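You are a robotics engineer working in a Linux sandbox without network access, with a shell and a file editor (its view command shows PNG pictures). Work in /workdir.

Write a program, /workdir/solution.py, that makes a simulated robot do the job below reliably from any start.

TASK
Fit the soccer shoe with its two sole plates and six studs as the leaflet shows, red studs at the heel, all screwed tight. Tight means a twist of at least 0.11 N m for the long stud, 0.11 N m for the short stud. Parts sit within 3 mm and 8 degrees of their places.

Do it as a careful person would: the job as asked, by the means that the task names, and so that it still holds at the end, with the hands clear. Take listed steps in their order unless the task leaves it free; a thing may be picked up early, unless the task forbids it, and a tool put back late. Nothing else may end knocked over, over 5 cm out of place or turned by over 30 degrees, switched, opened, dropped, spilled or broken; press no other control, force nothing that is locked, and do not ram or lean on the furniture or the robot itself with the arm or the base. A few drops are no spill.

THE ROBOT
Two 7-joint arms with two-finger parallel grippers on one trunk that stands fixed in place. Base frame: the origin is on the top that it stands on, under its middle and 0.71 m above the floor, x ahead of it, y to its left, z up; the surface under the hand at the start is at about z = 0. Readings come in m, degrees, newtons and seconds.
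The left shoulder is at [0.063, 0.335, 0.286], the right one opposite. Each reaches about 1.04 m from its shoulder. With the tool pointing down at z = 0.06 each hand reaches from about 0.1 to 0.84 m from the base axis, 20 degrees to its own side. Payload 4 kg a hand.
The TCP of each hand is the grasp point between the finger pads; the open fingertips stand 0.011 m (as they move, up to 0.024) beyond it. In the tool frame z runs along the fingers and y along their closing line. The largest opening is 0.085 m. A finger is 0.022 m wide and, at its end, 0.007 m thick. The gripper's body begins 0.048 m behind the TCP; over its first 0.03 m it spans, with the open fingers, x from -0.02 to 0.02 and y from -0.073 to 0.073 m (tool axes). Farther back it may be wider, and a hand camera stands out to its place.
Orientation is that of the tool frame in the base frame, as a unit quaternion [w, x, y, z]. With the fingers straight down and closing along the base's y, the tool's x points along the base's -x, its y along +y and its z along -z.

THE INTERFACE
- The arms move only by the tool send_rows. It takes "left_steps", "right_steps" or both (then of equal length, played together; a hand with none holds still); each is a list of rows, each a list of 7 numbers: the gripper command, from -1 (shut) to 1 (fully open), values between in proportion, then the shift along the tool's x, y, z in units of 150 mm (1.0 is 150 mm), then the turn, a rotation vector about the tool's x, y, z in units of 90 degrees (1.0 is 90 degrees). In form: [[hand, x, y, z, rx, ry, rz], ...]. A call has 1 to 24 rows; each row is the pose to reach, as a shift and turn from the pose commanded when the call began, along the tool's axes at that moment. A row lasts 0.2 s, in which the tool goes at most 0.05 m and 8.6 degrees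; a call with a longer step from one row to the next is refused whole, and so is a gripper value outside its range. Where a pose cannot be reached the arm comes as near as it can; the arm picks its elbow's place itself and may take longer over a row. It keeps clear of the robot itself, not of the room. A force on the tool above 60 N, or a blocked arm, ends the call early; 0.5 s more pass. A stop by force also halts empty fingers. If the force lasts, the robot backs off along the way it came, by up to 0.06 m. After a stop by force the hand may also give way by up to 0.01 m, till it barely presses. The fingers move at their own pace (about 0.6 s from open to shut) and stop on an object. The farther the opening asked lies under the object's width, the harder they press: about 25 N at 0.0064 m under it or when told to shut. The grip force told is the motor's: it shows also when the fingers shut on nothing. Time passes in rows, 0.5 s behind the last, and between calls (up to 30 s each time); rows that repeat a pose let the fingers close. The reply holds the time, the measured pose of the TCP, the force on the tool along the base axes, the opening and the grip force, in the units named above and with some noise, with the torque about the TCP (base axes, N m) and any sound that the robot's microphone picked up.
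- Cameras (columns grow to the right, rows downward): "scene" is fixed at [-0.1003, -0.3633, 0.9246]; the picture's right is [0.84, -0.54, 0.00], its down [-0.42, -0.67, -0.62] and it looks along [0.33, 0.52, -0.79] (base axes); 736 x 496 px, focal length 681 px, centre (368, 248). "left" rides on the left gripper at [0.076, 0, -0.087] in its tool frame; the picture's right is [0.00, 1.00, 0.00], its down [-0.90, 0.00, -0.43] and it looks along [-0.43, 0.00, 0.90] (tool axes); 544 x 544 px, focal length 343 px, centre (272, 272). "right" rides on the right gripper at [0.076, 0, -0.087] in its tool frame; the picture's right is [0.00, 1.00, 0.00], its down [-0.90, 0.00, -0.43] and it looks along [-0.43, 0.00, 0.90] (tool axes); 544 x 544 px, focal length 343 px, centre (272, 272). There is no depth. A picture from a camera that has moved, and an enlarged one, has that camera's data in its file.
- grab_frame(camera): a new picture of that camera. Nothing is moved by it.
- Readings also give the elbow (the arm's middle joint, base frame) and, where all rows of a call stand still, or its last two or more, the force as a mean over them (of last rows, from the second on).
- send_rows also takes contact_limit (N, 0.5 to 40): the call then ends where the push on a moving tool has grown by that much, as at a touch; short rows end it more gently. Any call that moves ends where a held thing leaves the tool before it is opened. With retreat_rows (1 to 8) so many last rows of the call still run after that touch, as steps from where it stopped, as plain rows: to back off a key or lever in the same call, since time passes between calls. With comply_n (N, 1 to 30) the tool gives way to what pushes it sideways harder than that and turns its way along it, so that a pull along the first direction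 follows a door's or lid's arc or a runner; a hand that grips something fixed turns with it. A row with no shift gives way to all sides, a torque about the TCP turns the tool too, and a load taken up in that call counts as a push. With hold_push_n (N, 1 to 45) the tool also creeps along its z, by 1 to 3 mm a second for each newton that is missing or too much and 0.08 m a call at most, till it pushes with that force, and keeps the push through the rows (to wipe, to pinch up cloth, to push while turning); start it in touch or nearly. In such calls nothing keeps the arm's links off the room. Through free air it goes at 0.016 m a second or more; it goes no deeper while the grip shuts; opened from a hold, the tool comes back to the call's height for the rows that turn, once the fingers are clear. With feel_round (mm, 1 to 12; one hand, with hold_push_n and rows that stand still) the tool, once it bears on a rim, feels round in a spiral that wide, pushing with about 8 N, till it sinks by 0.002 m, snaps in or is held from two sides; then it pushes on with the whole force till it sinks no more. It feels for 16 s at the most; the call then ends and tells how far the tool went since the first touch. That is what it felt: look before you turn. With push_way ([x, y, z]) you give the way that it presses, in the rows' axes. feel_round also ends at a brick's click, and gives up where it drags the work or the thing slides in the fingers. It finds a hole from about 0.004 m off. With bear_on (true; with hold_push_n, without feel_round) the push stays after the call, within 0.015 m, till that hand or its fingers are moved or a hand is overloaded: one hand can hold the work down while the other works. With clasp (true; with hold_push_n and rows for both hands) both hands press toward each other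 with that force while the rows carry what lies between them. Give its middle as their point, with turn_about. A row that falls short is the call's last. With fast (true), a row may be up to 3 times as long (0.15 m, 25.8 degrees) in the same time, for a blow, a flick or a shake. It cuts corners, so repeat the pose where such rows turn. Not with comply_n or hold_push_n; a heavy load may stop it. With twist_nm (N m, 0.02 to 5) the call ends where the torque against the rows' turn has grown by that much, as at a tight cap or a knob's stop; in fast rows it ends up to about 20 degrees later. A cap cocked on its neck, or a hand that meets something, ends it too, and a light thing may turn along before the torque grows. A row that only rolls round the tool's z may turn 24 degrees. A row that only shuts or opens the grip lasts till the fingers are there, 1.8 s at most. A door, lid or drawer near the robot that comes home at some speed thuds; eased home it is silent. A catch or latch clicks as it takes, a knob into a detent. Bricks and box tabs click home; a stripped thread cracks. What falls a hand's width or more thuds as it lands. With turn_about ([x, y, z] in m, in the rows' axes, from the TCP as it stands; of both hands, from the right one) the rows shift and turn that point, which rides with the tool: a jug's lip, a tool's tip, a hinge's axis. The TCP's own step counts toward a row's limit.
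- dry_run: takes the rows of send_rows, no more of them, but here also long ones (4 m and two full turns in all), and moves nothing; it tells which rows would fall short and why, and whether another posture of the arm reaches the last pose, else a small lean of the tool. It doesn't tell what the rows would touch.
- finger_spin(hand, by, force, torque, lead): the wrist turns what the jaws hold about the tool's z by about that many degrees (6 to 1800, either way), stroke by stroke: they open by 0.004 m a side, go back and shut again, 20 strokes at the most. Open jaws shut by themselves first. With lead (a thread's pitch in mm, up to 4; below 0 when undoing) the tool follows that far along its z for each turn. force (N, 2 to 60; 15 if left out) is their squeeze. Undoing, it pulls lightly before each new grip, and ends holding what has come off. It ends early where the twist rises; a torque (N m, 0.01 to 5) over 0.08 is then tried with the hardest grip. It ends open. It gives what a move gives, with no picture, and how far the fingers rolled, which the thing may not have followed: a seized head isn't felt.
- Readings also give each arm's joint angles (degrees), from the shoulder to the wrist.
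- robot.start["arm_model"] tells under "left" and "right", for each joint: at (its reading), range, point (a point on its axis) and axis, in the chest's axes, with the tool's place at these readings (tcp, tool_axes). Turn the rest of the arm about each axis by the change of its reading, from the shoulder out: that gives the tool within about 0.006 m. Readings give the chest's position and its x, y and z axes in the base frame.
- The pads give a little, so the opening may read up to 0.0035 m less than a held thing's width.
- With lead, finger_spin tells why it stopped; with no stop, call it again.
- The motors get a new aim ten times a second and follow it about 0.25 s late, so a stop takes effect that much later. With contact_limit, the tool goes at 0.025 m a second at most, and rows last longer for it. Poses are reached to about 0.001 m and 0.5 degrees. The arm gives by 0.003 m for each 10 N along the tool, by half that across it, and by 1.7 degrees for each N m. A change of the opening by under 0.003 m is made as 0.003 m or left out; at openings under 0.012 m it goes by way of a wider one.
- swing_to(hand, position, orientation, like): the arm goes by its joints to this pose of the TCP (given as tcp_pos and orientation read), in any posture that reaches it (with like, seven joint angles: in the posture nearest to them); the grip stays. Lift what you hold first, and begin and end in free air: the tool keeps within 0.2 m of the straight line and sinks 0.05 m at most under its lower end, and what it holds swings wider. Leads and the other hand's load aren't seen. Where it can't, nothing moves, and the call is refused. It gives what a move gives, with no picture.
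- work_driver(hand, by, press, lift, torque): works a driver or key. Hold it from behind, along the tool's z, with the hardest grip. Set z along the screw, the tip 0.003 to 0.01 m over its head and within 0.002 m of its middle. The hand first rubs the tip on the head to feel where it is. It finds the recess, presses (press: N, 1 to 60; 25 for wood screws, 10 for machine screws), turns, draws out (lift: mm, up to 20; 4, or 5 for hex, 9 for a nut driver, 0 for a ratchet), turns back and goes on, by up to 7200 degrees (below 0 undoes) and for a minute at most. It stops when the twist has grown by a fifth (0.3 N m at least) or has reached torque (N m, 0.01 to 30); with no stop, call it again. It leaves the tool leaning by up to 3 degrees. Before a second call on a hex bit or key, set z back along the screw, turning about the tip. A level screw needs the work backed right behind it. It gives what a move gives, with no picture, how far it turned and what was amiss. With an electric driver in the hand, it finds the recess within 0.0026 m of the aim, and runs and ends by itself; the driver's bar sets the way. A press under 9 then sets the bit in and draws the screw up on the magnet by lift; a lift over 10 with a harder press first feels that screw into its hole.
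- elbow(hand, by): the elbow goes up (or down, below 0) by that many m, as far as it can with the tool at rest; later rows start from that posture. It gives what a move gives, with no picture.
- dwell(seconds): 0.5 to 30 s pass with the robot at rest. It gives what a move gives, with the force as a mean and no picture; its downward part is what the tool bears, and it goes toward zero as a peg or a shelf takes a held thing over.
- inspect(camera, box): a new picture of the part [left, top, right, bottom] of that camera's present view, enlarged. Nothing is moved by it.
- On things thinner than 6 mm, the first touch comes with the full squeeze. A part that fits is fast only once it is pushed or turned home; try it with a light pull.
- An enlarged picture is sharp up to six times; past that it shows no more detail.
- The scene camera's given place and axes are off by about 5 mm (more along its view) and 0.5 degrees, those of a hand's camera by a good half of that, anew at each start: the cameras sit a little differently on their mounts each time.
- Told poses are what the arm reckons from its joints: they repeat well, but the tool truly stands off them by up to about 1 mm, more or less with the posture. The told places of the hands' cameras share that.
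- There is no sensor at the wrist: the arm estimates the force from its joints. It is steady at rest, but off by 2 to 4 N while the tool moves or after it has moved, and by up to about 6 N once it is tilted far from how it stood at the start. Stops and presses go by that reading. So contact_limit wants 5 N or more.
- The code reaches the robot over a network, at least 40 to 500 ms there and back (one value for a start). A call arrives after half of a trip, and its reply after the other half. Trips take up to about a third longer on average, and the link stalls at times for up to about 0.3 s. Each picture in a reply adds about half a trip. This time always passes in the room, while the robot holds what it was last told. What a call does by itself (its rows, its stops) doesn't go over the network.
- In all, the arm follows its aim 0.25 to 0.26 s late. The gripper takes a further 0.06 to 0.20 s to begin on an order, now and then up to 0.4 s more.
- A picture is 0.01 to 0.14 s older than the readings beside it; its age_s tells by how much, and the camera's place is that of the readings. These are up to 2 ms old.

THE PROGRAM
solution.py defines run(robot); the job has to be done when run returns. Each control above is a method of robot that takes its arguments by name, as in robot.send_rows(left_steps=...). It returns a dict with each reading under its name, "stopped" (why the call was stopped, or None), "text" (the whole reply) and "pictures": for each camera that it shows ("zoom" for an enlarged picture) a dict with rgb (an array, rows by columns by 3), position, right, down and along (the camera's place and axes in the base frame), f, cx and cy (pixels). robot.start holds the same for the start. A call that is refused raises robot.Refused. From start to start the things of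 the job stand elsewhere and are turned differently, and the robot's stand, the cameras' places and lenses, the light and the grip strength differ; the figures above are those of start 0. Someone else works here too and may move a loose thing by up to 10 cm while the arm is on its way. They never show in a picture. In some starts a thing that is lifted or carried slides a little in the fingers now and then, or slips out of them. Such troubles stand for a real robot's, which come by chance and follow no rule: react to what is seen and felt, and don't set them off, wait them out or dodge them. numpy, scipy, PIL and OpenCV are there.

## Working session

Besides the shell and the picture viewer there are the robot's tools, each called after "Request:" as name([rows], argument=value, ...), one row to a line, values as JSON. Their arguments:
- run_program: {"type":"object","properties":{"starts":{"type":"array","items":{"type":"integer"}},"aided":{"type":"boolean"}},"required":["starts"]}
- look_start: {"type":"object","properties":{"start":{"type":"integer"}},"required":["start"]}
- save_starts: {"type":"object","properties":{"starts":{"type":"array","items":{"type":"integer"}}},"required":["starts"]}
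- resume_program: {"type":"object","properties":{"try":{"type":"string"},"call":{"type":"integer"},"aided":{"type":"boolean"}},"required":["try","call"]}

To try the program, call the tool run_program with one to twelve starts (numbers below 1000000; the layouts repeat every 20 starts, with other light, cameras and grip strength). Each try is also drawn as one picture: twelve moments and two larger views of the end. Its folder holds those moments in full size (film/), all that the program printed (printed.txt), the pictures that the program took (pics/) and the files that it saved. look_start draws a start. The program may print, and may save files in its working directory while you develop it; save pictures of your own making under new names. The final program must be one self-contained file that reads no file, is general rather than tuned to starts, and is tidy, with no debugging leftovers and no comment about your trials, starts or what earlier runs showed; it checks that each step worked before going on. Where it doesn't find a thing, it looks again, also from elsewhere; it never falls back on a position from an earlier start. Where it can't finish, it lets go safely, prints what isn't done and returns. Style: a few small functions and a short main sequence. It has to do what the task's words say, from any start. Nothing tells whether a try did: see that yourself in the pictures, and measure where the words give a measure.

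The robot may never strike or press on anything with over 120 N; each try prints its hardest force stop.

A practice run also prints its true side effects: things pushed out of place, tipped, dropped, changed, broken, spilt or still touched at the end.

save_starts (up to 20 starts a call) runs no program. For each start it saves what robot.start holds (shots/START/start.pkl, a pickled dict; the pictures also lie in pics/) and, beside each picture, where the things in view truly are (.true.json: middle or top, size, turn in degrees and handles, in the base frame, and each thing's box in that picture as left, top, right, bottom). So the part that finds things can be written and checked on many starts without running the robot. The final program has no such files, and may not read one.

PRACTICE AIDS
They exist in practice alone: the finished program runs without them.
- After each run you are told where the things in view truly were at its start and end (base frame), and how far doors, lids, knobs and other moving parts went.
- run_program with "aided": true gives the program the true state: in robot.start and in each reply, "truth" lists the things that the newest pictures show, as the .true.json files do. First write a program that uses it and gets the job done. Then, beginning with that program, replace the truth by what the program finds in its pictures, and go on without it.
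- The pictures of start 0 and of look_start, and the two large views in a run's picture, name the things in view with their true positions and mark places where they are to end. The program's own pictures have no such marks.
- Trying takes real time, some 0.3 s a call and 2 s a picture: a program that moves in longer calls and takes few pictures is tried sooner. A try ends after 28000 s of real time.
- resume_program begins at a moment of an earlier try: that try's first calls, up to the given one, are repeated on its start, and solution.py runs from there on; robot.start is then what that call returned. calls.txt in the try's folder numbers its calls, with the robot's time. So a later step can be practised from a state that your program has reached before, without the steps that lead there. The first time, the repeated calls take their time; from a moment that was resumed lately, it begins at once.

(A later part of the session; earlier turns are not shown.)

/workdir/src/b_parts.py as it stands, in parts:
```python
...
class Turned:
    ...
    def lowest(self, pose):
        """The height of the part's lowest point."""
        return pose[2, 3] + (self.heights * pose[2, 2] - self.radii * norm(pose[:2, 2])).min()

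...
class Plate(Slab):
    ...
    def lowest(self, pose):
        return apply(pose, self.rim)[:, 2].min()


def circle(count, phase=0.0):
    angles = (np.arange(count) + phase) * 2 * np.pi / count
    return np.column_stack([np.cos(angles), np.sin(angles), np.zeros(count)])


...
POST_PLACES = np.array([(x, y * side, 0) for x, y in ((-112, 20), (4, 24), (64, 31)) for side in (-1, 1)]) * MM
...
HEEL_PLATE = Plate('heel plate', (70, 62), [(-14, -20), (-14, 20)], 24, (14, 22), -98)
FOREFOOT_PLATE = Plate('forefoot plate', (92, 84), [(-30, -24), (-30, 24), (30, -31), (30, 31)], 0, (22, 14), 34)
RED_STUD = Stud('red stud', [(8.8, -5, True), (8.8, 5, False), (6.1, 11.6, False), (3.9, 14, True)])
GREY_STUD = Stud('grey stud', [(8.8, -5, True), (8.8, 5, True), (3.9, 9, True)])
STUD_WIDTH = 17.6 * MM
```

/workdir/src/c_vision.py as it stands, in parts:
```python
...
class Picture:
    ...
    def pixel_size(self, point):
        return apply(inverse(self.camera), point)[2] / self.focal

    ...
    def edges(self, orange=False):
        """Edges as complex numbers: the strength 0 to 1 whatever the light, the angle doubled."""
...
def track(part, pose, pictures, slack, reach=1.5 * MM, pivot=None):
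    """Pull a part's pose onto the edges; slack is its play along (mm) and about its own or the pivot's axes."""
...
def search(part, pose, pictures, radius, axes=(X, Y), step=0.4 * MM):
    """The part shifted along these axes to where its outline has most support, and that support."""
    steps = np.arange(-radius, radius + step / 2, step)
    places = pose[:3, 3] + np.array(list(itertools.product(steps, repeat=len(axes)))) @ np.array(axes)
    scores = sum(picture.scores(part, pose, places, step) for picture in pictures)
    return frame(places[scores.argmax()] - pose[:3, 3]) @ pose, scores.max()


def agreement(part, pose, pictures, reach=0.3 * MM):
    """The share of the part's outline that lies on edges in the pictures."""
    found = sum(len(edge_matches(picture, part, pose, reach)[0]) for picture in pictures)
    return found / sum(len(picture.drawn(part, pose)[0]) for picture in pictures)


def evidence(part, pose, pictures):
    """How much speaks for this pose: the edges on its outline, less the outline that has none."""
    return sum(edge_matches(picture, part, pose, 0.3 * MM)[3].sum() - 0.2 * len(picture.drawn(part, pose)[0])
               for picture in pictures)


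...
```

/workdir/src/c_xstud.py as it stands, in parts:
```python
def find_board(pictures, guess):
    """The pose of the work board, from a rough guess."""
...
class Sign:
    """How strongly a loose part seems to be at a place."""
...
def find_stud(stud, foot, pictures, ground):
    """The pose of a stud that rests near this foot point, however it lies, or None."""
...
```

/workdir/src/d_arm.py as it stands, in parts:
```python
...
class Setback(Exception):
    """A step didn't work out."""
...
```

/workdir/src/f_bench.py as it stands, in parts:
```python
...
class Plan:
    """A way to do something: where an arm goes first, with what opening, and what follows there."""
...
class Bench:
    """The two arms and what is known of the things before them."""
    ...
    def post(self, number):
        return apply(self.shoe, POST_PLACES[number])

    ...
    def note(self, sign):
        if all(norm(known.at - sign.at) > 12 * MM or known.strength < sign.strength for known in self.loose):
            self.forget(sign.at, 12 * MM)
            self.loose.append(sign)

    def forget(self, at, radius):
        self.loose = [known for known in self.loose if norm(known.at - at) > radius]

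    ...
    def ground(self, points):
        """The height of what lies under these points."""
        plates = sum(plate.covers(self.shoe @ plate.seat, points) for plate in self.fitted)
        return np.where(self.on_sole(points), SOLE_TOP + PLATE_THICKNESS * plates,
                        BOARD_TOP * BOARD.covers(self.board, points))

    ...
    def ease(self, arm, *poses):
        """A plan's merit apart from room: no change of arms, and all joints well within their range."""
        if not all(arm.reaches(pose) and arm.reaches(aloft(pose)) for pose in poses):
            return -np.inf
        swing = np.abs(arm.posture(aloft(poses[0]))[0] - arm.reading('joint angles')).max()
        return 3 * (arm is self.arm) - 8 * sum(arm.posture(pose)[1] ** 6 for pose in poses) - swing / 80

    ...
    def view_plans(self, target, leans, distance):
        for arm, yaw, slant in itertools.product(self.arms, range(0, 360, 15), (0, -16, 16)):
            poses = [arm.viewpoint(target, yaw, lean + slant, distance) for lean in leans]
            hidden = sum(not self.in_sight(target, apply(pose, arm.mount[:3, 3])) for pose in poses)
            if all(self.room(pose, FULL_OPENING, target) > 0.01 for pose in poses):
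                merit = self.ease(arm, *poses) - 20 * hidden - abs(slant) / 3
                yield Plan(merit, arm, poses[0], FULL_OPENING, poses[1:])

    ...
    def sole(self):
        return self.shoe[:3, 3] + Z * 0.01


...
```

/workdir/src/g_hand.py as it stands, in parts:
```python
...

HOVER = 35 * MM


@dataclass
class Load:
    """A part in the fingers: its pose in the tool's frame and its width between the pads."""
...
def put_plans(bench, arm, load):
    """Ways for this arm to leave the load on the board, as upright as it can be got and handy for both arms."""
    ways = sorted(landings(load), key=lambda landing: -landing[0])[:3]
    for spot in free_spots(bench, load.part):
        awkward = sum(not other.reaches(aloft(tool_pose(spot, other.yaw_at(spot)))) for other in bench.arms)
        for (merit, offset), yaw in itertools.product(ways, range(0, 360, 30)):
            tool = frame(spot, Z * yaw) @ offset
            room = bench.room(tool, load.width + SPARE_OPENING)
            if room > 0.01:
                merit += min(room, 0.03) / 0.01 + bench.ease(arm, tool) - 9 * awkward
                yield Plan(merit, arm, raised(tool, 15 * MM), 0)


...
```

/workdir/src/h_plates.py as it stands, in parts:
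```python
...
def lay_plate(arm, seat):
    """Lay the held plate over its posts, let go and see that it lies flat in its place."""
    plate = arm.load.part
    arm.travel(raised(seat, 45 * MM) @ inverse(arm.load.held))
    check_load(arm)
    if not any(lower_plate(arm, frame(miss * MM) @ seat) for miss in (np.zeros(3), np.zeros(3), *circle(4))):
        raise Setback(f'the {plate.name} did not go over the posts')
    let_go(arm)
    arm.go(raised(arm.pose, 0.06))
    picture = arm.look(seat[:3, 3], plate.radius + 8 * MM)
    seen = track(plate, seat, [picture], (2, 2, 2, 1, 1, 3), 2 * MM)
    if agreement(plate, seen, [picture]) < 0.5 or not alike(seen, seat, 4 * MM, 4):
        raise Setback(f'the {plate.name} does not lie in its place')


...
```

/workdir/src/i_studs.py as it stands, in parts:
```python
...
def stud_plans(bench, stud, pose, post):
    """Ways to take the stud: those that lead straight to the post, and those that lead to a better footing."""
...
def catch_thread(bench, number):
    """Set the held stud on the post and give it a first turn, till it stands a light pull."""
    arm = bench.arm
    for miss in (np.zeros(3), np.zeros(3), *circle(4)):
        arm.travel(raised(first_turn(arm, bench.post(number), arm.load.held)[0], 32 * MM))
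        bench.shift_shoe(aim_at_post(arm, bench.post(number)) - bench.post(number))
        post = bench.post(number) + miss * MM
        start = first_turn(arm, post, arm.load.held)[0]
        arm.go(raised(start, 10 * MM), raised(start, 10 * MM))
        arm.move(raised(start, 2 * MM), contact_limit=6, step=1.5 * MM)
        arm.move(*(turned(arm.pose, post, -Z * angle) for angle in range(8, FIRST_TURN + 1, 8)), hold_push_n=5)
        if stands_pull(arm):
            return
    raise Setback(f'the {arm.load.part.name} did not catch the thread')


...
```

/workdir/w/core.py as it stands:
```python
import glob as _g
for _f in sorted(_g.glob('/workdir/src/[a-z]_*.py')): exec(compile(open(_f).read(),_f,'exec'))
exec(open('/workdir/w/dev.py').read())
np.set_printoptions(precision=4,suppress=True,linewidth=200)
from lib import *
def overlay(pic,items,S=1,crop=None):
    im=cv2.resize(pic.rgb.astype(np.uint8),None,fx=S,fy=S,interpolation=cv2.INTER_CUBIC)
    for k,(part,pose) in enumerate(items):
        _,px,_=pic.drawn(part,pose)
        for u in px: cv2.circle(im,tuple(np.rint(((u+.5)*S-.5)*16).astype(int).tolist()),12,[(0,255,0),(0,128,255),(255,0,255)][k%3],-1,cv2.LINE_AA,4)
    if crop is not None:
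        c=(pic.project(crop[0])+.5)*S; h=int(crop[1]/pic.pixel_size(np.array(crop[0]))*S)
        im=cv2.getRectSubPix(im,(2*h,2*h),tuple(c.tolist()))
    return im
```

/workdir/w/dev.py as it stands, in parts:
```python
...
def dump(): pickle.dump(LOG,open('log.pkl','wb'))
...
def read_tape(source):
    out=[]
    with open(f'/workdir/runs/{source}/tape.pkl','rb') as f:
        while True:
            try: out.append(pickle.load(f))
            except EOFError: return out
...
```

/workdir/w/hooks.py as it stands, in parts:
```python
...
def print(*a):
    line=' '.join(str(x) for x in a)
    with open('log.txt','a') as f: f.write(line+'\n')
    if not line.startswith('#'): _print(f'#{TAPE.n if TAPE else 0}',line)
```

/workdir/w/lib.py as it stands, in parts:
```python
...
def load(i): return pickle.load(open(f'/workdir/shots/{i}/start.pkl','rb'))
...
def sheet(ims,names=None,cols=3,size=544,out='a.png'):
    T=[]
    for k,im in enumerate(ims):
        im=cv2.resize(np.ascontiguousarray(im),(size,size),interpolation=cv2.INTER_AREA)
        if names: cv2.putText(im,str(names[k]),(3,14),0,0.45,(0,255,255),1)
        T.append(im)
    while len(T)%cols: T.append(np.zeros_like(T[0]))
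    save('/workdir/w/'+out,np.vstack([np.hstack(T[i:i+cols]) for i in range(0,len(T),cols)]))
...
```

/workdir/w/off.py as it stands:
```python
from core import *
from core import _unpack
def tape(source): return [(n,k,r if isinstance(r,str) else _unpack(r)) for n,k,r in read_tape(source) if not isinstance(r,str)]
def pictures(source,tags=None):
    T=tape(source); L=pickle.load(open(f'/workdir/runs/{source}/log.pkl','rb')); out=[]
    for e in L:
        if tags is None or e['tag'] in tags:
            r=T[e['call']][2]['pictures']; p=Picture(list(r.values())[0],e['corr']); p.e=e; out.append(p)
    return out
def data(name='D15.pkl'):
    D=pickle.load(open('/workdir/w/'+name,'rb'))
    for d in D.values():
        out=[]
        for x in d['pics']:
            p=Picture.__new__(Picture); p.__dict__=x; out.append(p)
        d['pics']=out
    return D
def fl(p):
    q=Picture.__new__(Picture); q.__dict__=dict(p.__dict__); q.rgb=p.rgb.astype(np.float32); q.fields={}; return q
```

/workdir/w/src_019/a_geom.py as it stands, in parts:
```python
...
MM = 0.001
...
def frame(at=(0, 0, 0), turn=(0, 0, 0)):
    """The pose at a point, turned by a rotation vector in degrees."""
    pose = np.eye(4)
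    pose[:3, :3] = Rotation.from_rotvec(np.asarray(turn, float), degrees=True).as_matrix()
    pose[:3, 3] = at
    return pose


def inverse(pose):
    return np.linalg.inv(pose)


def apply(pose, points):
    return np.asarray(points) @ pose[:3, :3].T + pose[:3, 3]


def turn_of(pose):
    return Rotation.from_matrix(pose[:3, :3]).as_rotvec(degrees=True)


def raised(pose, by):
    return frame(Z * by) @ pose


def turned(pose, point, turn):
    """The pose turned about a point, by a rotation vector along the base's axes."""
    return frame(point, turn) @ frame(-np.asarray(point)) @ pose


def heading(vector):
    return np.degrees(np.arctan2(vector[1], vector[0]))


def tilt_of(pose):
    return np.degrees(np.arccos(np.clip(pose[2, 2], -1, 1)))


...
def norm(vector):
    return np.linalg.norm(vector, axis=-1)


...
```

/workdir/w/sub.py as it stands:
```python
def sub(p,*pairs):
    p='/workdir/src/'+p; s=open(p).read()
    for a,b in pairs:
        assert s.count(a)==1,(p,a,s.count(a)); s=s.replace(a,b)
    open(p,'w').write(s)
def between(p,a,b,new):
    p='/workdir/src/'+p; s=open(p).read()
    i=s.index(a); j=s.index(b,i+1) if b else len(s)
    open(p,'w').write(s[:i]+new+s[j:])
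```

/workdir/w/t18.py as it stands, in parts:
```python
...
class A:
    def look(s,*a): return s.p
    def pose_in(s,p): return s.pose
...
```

View /workdir/w/a.png

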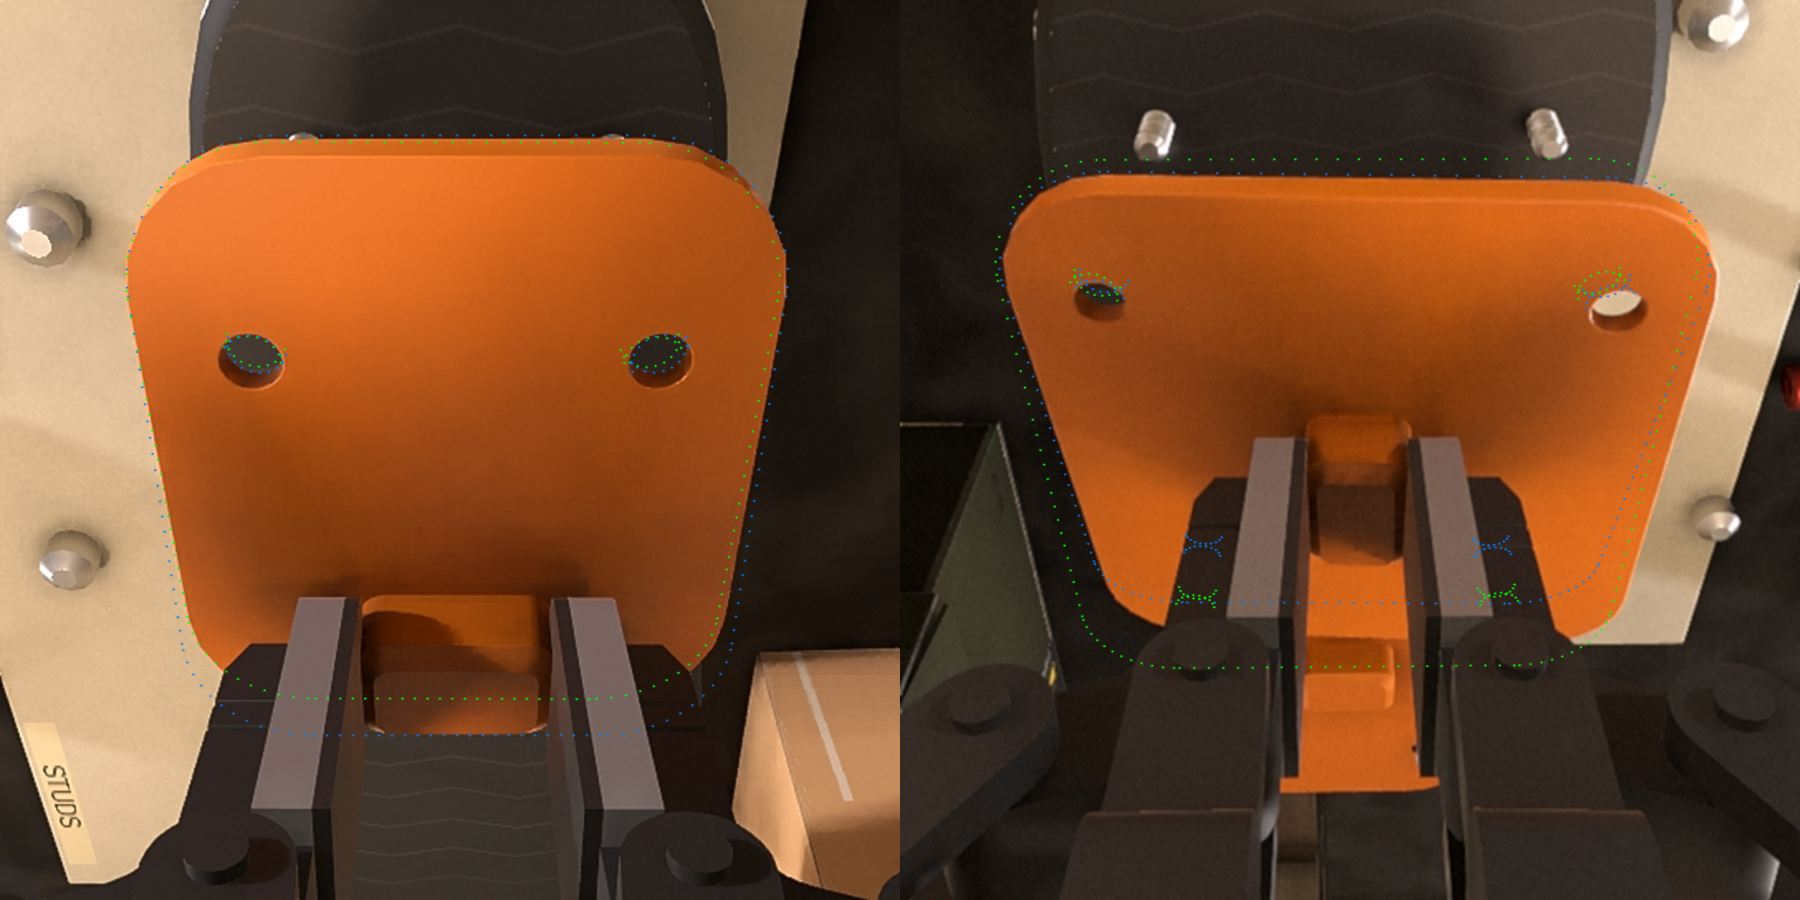

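```bash
cd /workdir && cat > /tmp/e2.py <<'E'
import sys; sys.path.insert(0,'/workdir/w')
from sub import *
between('g_hand.py','def slid_pose','def let_go','''def visible_part(load):
    """The held part, less that stretch of a plate's outline which lies behind the fingers."""
    part = copy.copy(load.part)
    if isinstance(part, Plate):
        rim = apply(load.held, part.rim)
        shows = (rim[:, 0] > 0) | (np.abs(rim[:, 1]) > load.width / 2 + 20 * MM)
        part.rim, part.outward = part.rim[shows], part.outward[shows]
    return part


def slid_pose(part, expected, tool, picture):
    """The best fit for a held part that may have slid and turned between the pads."""
    handle = apply(expected, part.handle)
    sight = (handle - picture.eye) / norm(handle - picture.eye)
    guesses = [search(part, frame(sight * depth * MM) @ turned(expected, handle, tool[:3, 1] * turn), [picture],
                      10 * MM, [np.cross(sight, tool[:3, 1])]) for depth in (0, -4, 4) for turn in range(-28, 29, 4)]
    fits = []
    for pose, _ in sorted(guesses, key=lambda guess: -guess[1])[:6]:
        for reach in (MM + part.radius / 25, 0.8 * MM):
            pivot = frame(apply(pose, part.handle) - tool[:3, 3]) @ tool
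            pose = track(part, pose, [picture], (2, 1, 2, 0.2, 4, 0.7), reach, pivot)
        fits.append(pose)
    return max(fits, key=lambda pose: evidence(part, pose, [picture]))


def check_load(arm, *also):
    """See how the load sits in the fingers now; returns the picture, which also shows these points."""
    part, middle = visible_part(arm.load), (arm.pose @ arm.load.held)[:3, 3]
    picture = arm.look([middle, *also], part.radius + 8 * MM)
    tool = arm.pose_in(picture)
    seen = expected = tool @ arm.load.held
    for reach in (MM + part.radius / 25, 0.8 * MM):
        seen = track(part, seen, [picture], (1, 1, 0.01, 0.01, 0.01, 1), reach)
    slid = slid_pose(part, expected, tool, picture)
    share = 0.85 if abs((seen - expected)[:3, 3] @ tool[:3, 0]) < MM else 1.03
    if evidence(part, seen, [picture]) < share * evidence(part, slid, [picture]):
        seen = slid
    if agreement(part, seen, [picture]) < 0.5:
        raise Setback(f'the {part.name} sits askew in the fingers')
    arm.load.held = inverse(tool) @ seen
    return picture


''')
E
python /tmp/e2.py; cd w; sed -i 's/a.load=Load(part,e\[.load.\]\[1\],0); check_load(a)/a.load=Load(part,e["load"][1],T[e["call"]-1][2][e["side"]+"_gripper_width"]); part=visible_part(a.load); check_load(a)/; s/Pool(6)/Pool(2)/' t18.py; time python t18.py 019_start{0,1,2,5,7,10,11,12,15,17,19} 016_start{0,13}
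```

```text
red stud 20 slid chosen 1
   chosen mean [ 0.3  0.2 -0.3] sd [1.  0.4 1.4] max [4.4 1.  6.1] tilt max 9.2 rms 2.1
   slid mean [ 0.5  0.2 -0.7] sd [1.2 0.5 1.7] max [4.4 1.3 6.1] tilt max 9.2 rms 2.2
grey stud 35 slid chosen 2
   chosen mean [ 0.2  0.2 -0.1] sd [0.6 0.6 0.5] max [1.4 1.9 2.4] tilt max 0.9 rms 0.4
   slid mean [-0.1  0.2  0.3] sd [0.5 0.6 0.6] max [1.4 2.  2. ] tilt max 0.9 rms 0.4
heel plate 49 slid chosen 9
   chosen mean [-0.   0.4  0.2] sd [1.  0.8 1.2] max [1.9 2.2 3.6] tilt max 6.0 rms 2.5
   slid mean [-0.   0.4  0.2] sd [1.  0.8 1. ] max [2.  2.2 2.9] tilt max 4.7 rms 1.6
forefoot plate 36 slid chosen 7
   chosen mean [ 0.1 -0.2  0.2] sd [0.5 1.  1.1] max [1.1 2.3 3.8] tilt max 7.3 rms 1.6
   slid mean [ 0.1 -0.1  0.2] sd [0.5 0.9 1.1] max [1.1 2.4 3.8] tilt max 7.3 rms 1.7
019_start0 95 forefoot plate True [-0.6  0.4 -0.5] -0.4 [-0.6  0.4 -0.5] -0.4 1.0
019_start0 263 grey stud True [-0.1 -0.4  0. ] 0.6 [-0.1 -0.4  0. ] 0.6 1.0
019_start1 62 heel plate True [-1.5  0.3  1.8] 0.3 [-1.5  0.3  1.8] 0.3 1.0
019_start1 112 forefoot plate True [ 0.3 -1.   3.8] -7.3 [ 0.3 -1.   3.8] -7.3 1.0
019_start1 114 forefoot plate True [-0.5 -0.9  3.2] 3.8 [-0.5 -0.9  3.2] 3.8 1.0
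019_start1 116 forefoot plate True [ 0.2 -0.7  3.4] 4.4 [ 0.2 -0.7  3.4] 4.4 1.0
019_start2 61 heel plate True [0.4 0.8 1.1] 0.5 [0.4 0.8 1.1] 0.5 1.0
019_start2 65 heel plate False [0.6 0.4 3.6] -6.0 [0.7 0.4 2.9] -3.2 0.9
019_start2 69 heel plate True [0.6 0.2 2.3] -2.0 [0.6 0.2 2.3] -2.0 1.0
019_start7 65 heel plate True [ 0.4 -0.5 -0.3] 0.4 [ 0.4 -0.5 -0.3] 0.4 1.0
019_start7 98 forefoot plate True [ 1.  -1.2 -0.8] 0.5 [ 1.  -1.2 -0.8] 0.5 1.0
019_start10 128 red stud False [-0.6 -0.2  0.3] 0.3 [ 1.1  0.4 -2.2] 2.2 0.9
019_start10 253 red stud True [ 4.4  0.6 -6.1] 9.2 [ 4.4  0.6 -6.1] 9.2 1.0
019_start11 105 forefoot plate True [-0.8  2.3  0.7] 1.1 [-0.8  2.3  0.7] 1.1 1.0
019_start12 63 heel plate True [-0.2  0.1  2.6] -0.6 [-0.2  0.1  2.6] -0.6 1.0
019_start15 61 heel plate True [-1.4  1.6 -1.6] -0.9 [-1.4  1.6 -1.6] -0.9 1.0
019_start15 63 heel plate False [-1.4  1.5 -0.3] -5.8 [-1.5  1.4 -0.6] -4.7 1.0
019_start15 65 heel plate False [-1.9  1.7 -0.2] -5.7 [-2.   1.6 -0.2] -3.9 1.0
019_start15 69 heel plate False [-1.5  1.5 -0.9] -5.8 [-1.6  1.4 -1.3] -2.5 0.9
019_start15 71 heel plate False [-1.4  1.3 -0.5] -5.7 [-1.4  1.2 -0.4] -3.5 0.9
019_start15 75 heel plate True [-1.3  1.  -0.9] -1.5 [-1.3  1.  -0.9] -1.5 1.0
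019_start15 81 heel plate True [-1.8  1.1 -1.1] -2.1 [-1.8  1.1 -1.1] -2.1 1.0
019_start15 83 heel plate False [-1.3  2.1  0.8] -5.7 [-1.5  2.1  0.4] -4.0 1.0
019_start15 87 heel plate True [-1.   1.7 -1.3] -1.0 [-1.   1.7 -1.3] -1.0 1.0
019_start15 89 heel plate False [-1.4  1.2  0.6] -6.0 [-1.5  1.2  0.2] -3.6 1.0
019_start17 310 grey stud True [-0.7 -0.2  0.3] -0.5 [-0.7 -0.2  0.3] -0.5 1.0
016_start0 97 forefoot plate True [-0.4 -0.2  0. ] 0.8 [-0.4 -0.2  0. ] 0.8 1.0
real	0m56.196s
user	1m49.413s
sys	0m0.608s
```

```bash
cd /workdir/w && cat > t20.py <<'E'
from off import *
ims=[]
parts={p.name:p for p in (RED_STUD,GREY_STUD,HEEL_PLATE,FOREFOOT_PLATE)}
for src,calls in (('019_start10',(253,)),('019_start1',(112,)),('019_start15',(63,))):
    T=[t for t in read_tape(src) if not isinstance(t[2],str)]
    for p in pictures(src,['check_load']):
        if p.e['call'] in calls:
            c=p.e['call']; s=p.e['side']
            part=visible_part(Load(parts[p.e['load'][0]],p.e['load'][1],T[c-1][2][s+'_gripper_width']))
            exp=p.e['pose']@p.e['load'][1]
            tr=min(T[c][2]['truth'],key=lambda t:norm(t['centre']-exp[:3,3]))
            print((exp[:3,3]*1000).round(1),tilt_of(exp),p.e['load'][1][:3,3],tr['centre'],tr['tilt'],p.pixel_size(exp[:3,3])*1000,p.rgb.shape,p.focal)
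            slid=slid_pose(part,exp,p.e['pose'],p)
            print(evidence(part,exp,[p]),evidence(part,slid,[p]),turn_of(inverse(exp)@slid),(slid-exp)[:3,3]*1000)
            ims.append(overlay(p,[(part,exp),(part,slid)],2))
            f=np.abs(p.edges(isinstance(part,Plate))); ims.append(np.uint8(np.dstack([f]*3)*255))
sheet(ims[0::2]+ims[1::2],cols=3,size=600)
E
python t20.py
```

```text
[365.1 211.1 194.8] 0.3384327630269541 [-0.0001  0.      0.0214] [0.364, 0.211, 0.199] 1 0.11440528879249577 (544, 544, 3) 1137.4
3.618370033948846 27.27350580321744 [ 2.5441 -9.5126 -0.0106] [ 2.5522  0.4285 -6.3208]
[342.   64.7 201.8] 0.21241012819582664 [0.0019 0.     0.0331] [0.341, 0.066, 0.208] 8 0.23627121940965254 (544, 544, 3) 611.6
-21.49884460341452 36.78671247464284 [-0.3687 -0.4339 -1.1253] [-0.7296  0.1838  3.0345]
[291.7  99.3 176.7] 0.18469931344359425 [ 0.0239 -0.0006  0.0309] [0.293, 0.098, 0.184] 6 0.17971931782669934 (544, 544, 3) 693.4
49.19573327288856 50.15694162004746 [-0.0694  1.4555 -0.4939] [-0.2246  0.214  -0.2621]
```

View /workdir/w/a.png

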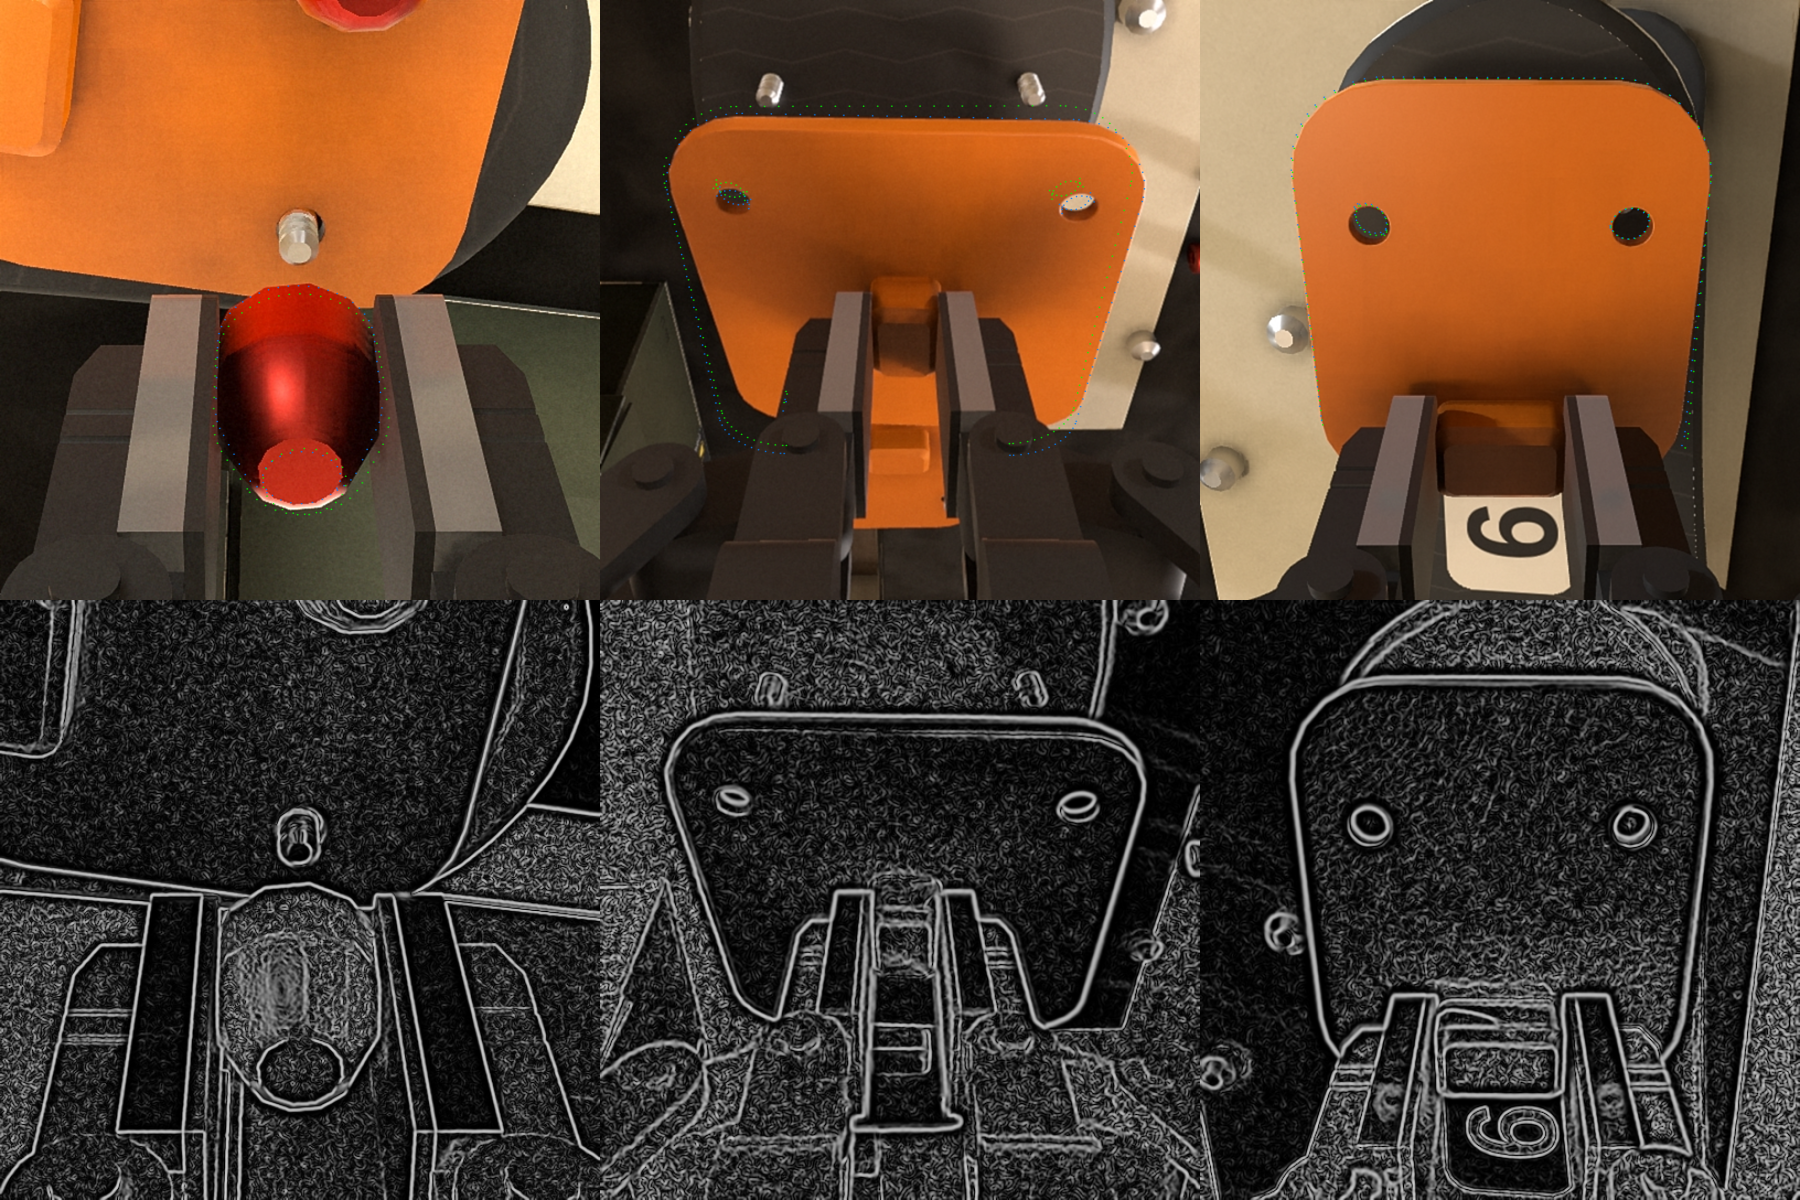

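```bash
cd /workdir/w && grep -E "^#(9[0-9]|1[01][0-9]|12[01]) " ../runs/019_start1/printed.txt | cut -c1-200; python - <<'E'
from off import *
T=[t for t in read_tape('019_start1') if not isinstance(t[2],str)]
for i in range(100,122):
    n,k,r=T[i]
    t=[t for t in r.get('truth') or [] if t['name']=='forefoot plate']
    print(i,n,r.get('right_tcp_pos'),r.get('right_gripper_width'),t and (t[0]['centre'],t[0]['yaw'],t[0]['tilt']))
E
```

```text
#98 locate_plate forefoot plate ag=0.93 [275.9 -71.6   6.1] tilt 0 
#98 LOCATED forefoot plate [275.5 -71.5   6. ] tilt 0 ('forefoot plate', [0.275, -0.071, 0.013], 0)
#98 plan grip on the forefoot plate 10.0 ['left', np.float64(0.014)] [275.9 -76.5  38. ] yaw -265 lean 12
#103 pick forefoot plate ag=0.76 [274.3 -72.1   6. ] tilt 0 d=[-1.1 -0.6  0. ] turn=[ 0.3  0.1 -0. ]
#105 [203.7] pick l p=[275.7 -76.6  37.8] F=[0.7, -1.1, 0.3] w=23.6 q7=15.3  
#112 check_load forefoot plate ag=0.53 [341.1  63.4 198.8] tilt 10 d=[-0.5 -1.7 -2.7] turn=[ -1.  -10.   -0.6] SLID ev 28/28 held [ 4.1  0.4 35.4]
#114 check_load forefoot plate ag=0.54 [341.5  66.7 177.7] tilt 0 d=[-0.  -0.1 -0. ] turn=[0.  0.  0.2]  ev 28/24 held [ 4.1  0.5 35.4]
#116 check_load forefoot plate ag=0.57 [342.2  65.8 171.7] tilt 0 d=[ 0. -0. -0.] turn=[ 0.  0. -0.]  ev 31/29 held [ 4.2  0.4 35.4]
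#118 [220.1] lower_plate l p=[341.6  56.2 189. ] F=[0.6, -1.0, 3.3] w=14.0 q7=29.5  
#121 fit_plate forefoot plate ag=0.80 [341.8  65.7 155.9] tilt 1 d=[-0.1 -0.2 -0.1] turn=[0.3 0.8 0.7]
#121 ==== [222.5] fit_plate ['forefoot plate'] True
100 swing_to [0.3217, -0.535, 0.3303] 0.0852 ([0.275, -0.071, 0.013], -85.0, 0)
101 dry_run None None ([0.275, -0.071, 0.013], -85.0, 0)
102 send_rows [0.3217, -0.535, 0.3303] 0.0852 ([0.275, -0.071, 0.013], -85.0, 0)
103 inspect None None ([0.275, -0.071, 0.013], -85.0, 0)
104 send_rows [0.3218, -0.535, 0.3302] 0.0852 ([0.275, -0.071, 0.013], -85.0, 0)
105 send_rows [0.3217, -0.535, 0.3302] 0.0852 ([0.275, -0.071, 0.013], -85.0, 0)
106 send_rows [0.3217, -0.535, 0.3302] 0.0852 ([0.275, -0.071, 0.013], -85.0, 0)
107 send_rows [0.3218, -0.535, 0.3302] 0.0852 ([0.274, -0.071, 0.013], -85.0, 0)
108 send_rows [0.3218, -0.535, 0.3303] 0.0852 ([0.273, -0.072, 0.223], -83.0, 7)
109 swing_to [0.3217, -0.535, 0.3303] 0.0852 ([0.342, 0.066, 0.223], -88.0, 8)
110 dry_run None None ([0.342, 0.066, 0.223], -88.0, 8)
111 send_rows [0.3218, -0.535, 0.3302] 0.0852 ([0.342, 0.065, 0.208], -89.0, 8)
112 inspect None None ([0.341, 0.066, 0.208], -89.0, 8)
113 send_rows [0.3216, -0.5352, 0.3303] 0.0852 ([0.342, 0.067, 0.187], -88.0, 5)
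114 inspect None None ([0.342, 0.067, 0.187], -88.0, 5)
115 send_rows [0.3218, -0.535, 0.3302] 0.0852 ([0.342, 0.066, 0.181], -88.0, 5)
116 inspect None None ([0.342, 0.066, 0.181], -88.0, 5)
117 send_rows [0.3218, -0.535, 0.3302] 0.0852 ([0.342, 0.066, 0.178], -88.0, 5)
118 send_rows [0.3217, -0.535, 0.3302] 0.0852 ([0.342, 0.066, 0.164], -89.0, 2)
119 send_rows [0.3218, -0.535, 0.3302] 0.0852 ([0.342, 0.066, 0.163], -89.0, 0)
120 send_rows [0.3218, -0.535, 0.3302] 0.0852 ([0.342, 0.066, 0.163], -89.0, 0)
121 inspect None None ([0.342, 0.066, 0.163], -89.0, 0)
```

```bash
cd /workdir/w && cat > t22.py <<'E'
from off import *
import sys
parts={p.name:p for p in (RED_STUD,GREY_STUD,HEEL_PLATE,FOREFOOT_PLATE)}
def one(src):
  out=[]; T=read_tape(src); T=[t for t in T if not isinstance(t[2],str)]; last=0
  for p in pictures(src,('check_load',)):
        e=p.e; first=e['call']>last+8; last=e['call']
        if not first: continue
        part=visible_part(Load(parts[e['load'][0]],e['load'][1],T[e["call"]-1][2][e["side"]+"_gripper_width"])); tool=e['pose']; exp=tool@e['load'][1]
        tr=min([t for t in T[e['call']][2]['truth'] if t['name'][-4:]==part.name[-4:]],key=lambda t:norm(t['centre']-exp[:3,3]))
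        up={'heel plate':7,'forefoot plate':7,'red stud':4.5,'grey stud':2}[part.name]*MM
        err=lambda q:[*(apply(q,Z*up)-tr['centre'])*1000,tilt_of(q)-tr['tilt']]
        handle = apply(exp, part.handle); sight = (handle - p.eye) / norm(handle - p.eye)
        guesses = [search(part, frame(sight * depth * MM) @ turned(exp, handle, tool[:3, 1] * turn), [p], 10 * MM, [np.cross(sight, tool[:3, 1])]) for depth in (0, -4, 4) for turn in range(-28, 29, 4)]
        res={}
        for sx in (0.2,1.5,4):
            fits=[]
            for pose,_ in sorted(guesses,key=lambda g:-g[1])[:6]:
                for reach in (MM + part.radius / 25, 0.8 * MM):
                    pivot = frame(apply(pose, part.handle) - tool[:3, 3]) @ tool
                    pose = track(part, pose, [p], (2, 1, 2, sx, 4, 0.7+sx/3), reach, pivot)
                fits.append((evidence(part,pose,[p]),norm((pose-exp)[:3,3])*1000,norm(turn_of(inverse(exp)@pose)),err(pose)))
            res[sx]=fits
        out.append((src,e['call'],part.name,res))
  return out
from multiprocessing import Pool
R=sum(Pool(2).map(one,sys.argv[1:]),[]); pickle.dump(R,open('R22.pkl','wb'))
E
python t22.py 019_start{0,1,2,5,7,10,11,12,15,17,19} 016_start{0,13}; cat > t23.py <<'E'
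import pickle,numpy as np
np.set_printoptions(precision=1,suppress=True)
R=pickle.load(open('R22.pkl','rb'))
for kind in ('plate','stud'):
  for sx in (0.2,1.5,4):
    for a,b in ((0,0),(0.3,0.1),(0.6,0.2)):
        E=np.array([max(r[3][sx],key=lambda f:f[0]-a*f[1]-b*f[2])[3] for r in R if kind in r[2]])
        print(kind,sx,a,b,len(E),'rms',np.sqrt((E**2).mean(0)),'max',np.abs(E).max(0))
for r in R:
    if r[:2] in (('019_start1',112),):
        for sx in r[3]: print(sx,[(round(f[0]),np.array(f[3])) for f in r[3][sx]])
E
python t23.py
```

```text
plate 0.2 0 0 25 rms [0.7 0.8 1.2 1.6] max [1.5 2.1 3.9 7.3]
plate 0.2 0.3 0.1 25 rms [0.7 0.8 1.2 1.6] max [1.5 2.1 3.9 7.3]
plate 0.2 0.6 0.2 25 rms [0.7 0.8 1.2 1.6] max [1.5 2.1 3.9 7.3]
plate 1.5 0 0 25 rms [0.8 0.9 1.  0.8] max [1.8 2.1 3.  2. ]
plate 1.5 0.3 0.1 25 rms [0.8 0.9 1.  0.8] max [1.8 2.1 3.  2. ]
plate 1.5 0.6 0.2 25 rms [0.8 0.9 1.  0.8] max [1.8 2.1 3.  2. ]
plate 4 0 0 25 rms [0.7 0.9 0.9 1. ] max [1.7 2.1 2.8 2.4]
plate 4 0.3 0.1 25 rms [0.7 0.9 0.9 1. ] max [1.7 2.1 2.8 2.4]
plate 4 0.6 0.2 25 rms [0.7 0.9 0.9 1. ] max [1.7 2.1 2.8 2.4]
stud 0.2 0 0 55 rms [0.9 0.6 1.2 1.4] max [4.5 2.  6.2 9.3]
stud 0.2 0.3 0.1 55 rms [0.6 0.6 0.8 0.6] max [1.4 2.  2.2 2.2]
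stud 0.2 0.6 0.2 55 rms [0.6 0.6 0.8 0.6] max [1.4 2.  2.2 2.2]
stud 1.5 0 0 55 rms [0.8 0.6 1.1 1.4] max [4.4 2.  6.1 9.1]
stud 1.5 0.3 0.1 55 rms [0.6 0.6 0.8 0.6] max [1.4 2.  2.1 1.6]
stud 1.5 0.6 0.2 55 rms [0.6 0.6 0.8 0.6] max [1.4 2.  2.  1.6]
stud 4 0 0 55 rms [0.8 0.6 1.1 1.3] max [4.3 2.  5.9 8.7]
stud 4 0.3 0.1 55 rms [0.6 0.6 0.8 0.6] max [1.4 2.  2.1 1.6]
stud 4 0.6 0.2 55 rms [0.6 0.6 0.8 0.6] max [1.4 2.  2.  1.6]
0.2 [(31, array([ 0.1, -1.4, -2.4,  2.4])), (37, array([ 0.3, -1.1,  3.9, -7.3])), (37, array([ 0.3, -1. ,  3.8, -7.3])), (24, array([-0.4, -2.1, -1.2,  2.3])), (31, array([ 0.1, -1.4, -2.4,  2.4])), (34, array([ 0.1, -0.9,  3.3, -6.9]))]
1.5 [(58, array([-0.2, -1.3,  0.5, -1. ])), (37, array([ 0.4, -1.1,  3.9, -7.2])), (29, array([ 0.4, -1.5,  5.8, -6. ])), (58, array([-0.2, -1.3,  0.5, -1. ])), (44, array([-0.1, -1.2, -0.1, -0.5])), (58, array([-0.2, -1.3,  0.5, -1. ]))]
4 [(58, array([-0.2, -1.3,  0.5, -1. ])), (37, array([ 0.4, -1.1,  3.9, -7.2])), (30, array([ 0.5, -2.1,  7.7, -3.5])), (58, array([-0.2, -1.3,  0.5, -1. ])), (56, array([-0. , -1.2,  0.2, -0.8])), (58, array([-0.2, -1.3,  0.5, -1. ]))]
```

```bash
cd /workdir && cat > /tmp/e2.py <<'E'
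import sys; sys.path.insert(0,'/workdir/w')
from sub import *
sub('g_hand.py',("(2, 1, 2, 0.2, 4, 0.7)","(2, 1, 2, 2, 4, 1.3)"),
('''        fits.append(pose)
    return max(fits, key=lambda pose: evidence(part, pose, [picture]))
''','''        slide = inverse(expected) @ pose
        fits.append((evidence(part, pose, [picture]) - norm(slide[:3, 3]) / (2 * MM) - norm(turn_of(slide)) / 6, pose))
    return max(fits, key=lambda fit: fit[0])[1]
'''),
('''                merit += min(room, 0.03) / 0.01 + bench.ease(arm, tool) - 9 * awkward
                yield Plan(merit, arm, raised(tool, 15 * MM), 0)''','''                yield Plan(merit + min(room, 0.03) / 0.01 + bench.ease(arm, tool) - 9 * awkward,
                           arm, raised(tool, 15 * MM), 0)'''))
sub('h_plates.py',("frame(miss * MM) @ seat) for miss in (np.zeros(3), np.zeros(3), *circle(4))","frame(miss) @ seat) for miss in MISSES"))
sub('i_studs.py',("for miss in (np.zeros(3), np.zeros(3), *circle(4)):","for miss in MISSES:"),("bench.post(number) + miss * MM","bench.post(number) + miss"))
sub('g_hand.py',("HOVER = 35 * MM\n","HOVER = 35 * MM\nMISSES = np.vstack([np.zeros((2, 3)), circle(4) * 1.5 * MM])\n"))
E
python /tmp/e2.py; cd w; cat > t15.py <<'E'
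from off import *
import time,sys
class R:
    Refused=KeyError
D=data()
def lean(t): return np.degrees(np.arcsin(-np.cross(t[:3,1],t[:3,2])[2]))
def top(plans): return max(plans,key=lambda p:p.merit)
def one(s):
    r=R(); r.start=load(s); b=Bench(r); d=D[s]; out=[]
    P=[fl(p) for p in d['pics'] if p.e['tag']=='tile'][:8]; b.shoe=P[0].e['shoe']; b.board=find_board(P,frame(b.shoe[:3, 3] * [1, 1, 0] - X * 0.04, Z * heading(b.shoe[:3, 0])))
    b.fitted=[HEEL_PLATE,FOREFOOT_PLATE]
    v=top(b.view_plans(b.sole,[-14],0.45-b.sole[2]/3)); out.append(f'{s} sole view {v.merit:.1f} {v.pose[:3,3].round(2)}')
    for t in d['studs']: b.note(Sign(2,RED_STUD if t['name'][0]=='l' else GREY_STUD,np.array([*t['centre'][:2],0.01])))
    for k in range(6):
        P=[fl(p) for p in d['pics'] if p.e['tag']=='stud' and p.e['k']==k]
        if len(P)<2: continue
        t=P[0].e['t']; stud=RED_STUD if t['name'][0]=='l' else GREY_STUD; at=P[0].e['at']
        if t['tilt']==0 and at[0]>0.13: continue
        pose=find_stud(stud,at*[1,1,0]+Z*b.ground(at),P,b.ground); post=apply(b.shoe,POST_PLACES[1 if stud is RED_STUD else 4]); keep=list(b.loose)
        line=f'  {s} {stud.name} '
        for n in range(4):
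            t0=time.time(); p=top(stud_plans(b,stud,pose,post)); held=inverse(raised(p.pose,-HOVER))@pose
            line+=f'{(pose[:2,3]*1000).round()} t{tilt_of(pose):.0f} grip {p.merit:.0f} {p.arm.side[0]} lean {lean(p.pose):.0f} ({time.time()-t0:.0f}s)'
            if p.then: break
            b.forget(pose[:3,3],0.014)
            q=top(put_plans(b,p.arm,Load(stud,held,STUD_WIDTH))); pose=raised(q.pose,-15*MM)@held; tl=tilt_of(pose)
            line+=f' put {q.merit:.0f} lean {lean(q.pose):.0f} t{tl:.0f} -> '
            ax=np.cross(Z,pose[:3,2]); ax/=norm(ax)+1e-9
            pose=frame(pose[:3,3],ax*(0 if tl<35 else 90)); pose=raised(pose,0.006-stud.lowest(pose))
        b.loose=keep; out.append(line)
    return '\n'.join(out)
from multiprocessing import Pool
for o in Pool(2).imap(one,[int(s) for s in sys.argv[1:] if int(s) in D]): print(o,flush=True)
E
time python t15.py 1 2 7 8 10 12 15 17 19
```

```text
1 sole view 0.1 [0.29 0.11 0.46]
  1 grey stud [171. 158.] t27 grip 90 r lean 25 (1s)
2 sole view 0.2 [0.33 0.05 0.46]
  2 red stud [ 160. -153.] t87 grip -8 l lean 5 (1s) put -5 lean -55 t27 -> [ 241. -240.] t0 grip 98 l lean 0 (3s)
7 sole view 0.1 [0.3  0.15 0.46]
  7 grey stud [127.   8.] t0 grip 95 l lean 0 (3s)
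  7 red stud [87. 31.] t0 grip -12 r lean -8 (2s) put -0 lean -10 t2 -> [241. 301.] t0 grip 94 r lean 0 (7s)
8 sole view 0.2 [0.33 0.05 0.46]
  8 red stud [158. -17.] t112 grip -17 l lean 0 (1s) put -11 lean 20 t92 -> [ 273. -198.] t90 grip -13 l lean 0 (1s) put -10 lean 0 t90 -> [ 303. -238.] t90 grip -11 l lean -20 (1s) put -4 lean 40 t30 -> [ 393. -238.] t0 grip 94 l lean 0 (7s)
10 sole view 0.2 [0.32 0.15 0.46]
  10 red stud [166. 160.] t90 grip -13 r lean 15 (0s) put -7 lean -55 t20 -> [ 243. -138.] t0 grip 97 l lean 0 (5s)
12 sole view -0.1 [0.28 0.15 0.46]
  12 red stud [111.  18.] t90 grip -17 l lean -10 (1s) put -11 lean -10 t90 -> [ 162. -139.] t90 grip -9 l lean 5 (1s) put -8 lean -62 t23 -> [222. 301.] t0 grip 94 r lean 0 (4s)
  12 grey stud [116. 142.] t0 grip 93 r lean 0 (2s)
15 sole view 0.3 [0.28 0.05 0.46]
  15 red stud [119.  68.] t25 grip -11 r lean -15 (0s) put 2 lean 10 t0 -> [161.  81.] t0 grip 94 r lean 0 (4s)
17 sole view 0.2 [0.33 0.05 0.46]
  17 red stud [169.  95.] t23 grip 89 r lean 25 (0s)
real	0m50.052s
user	1m35.066s
sys	0m0.583s
```

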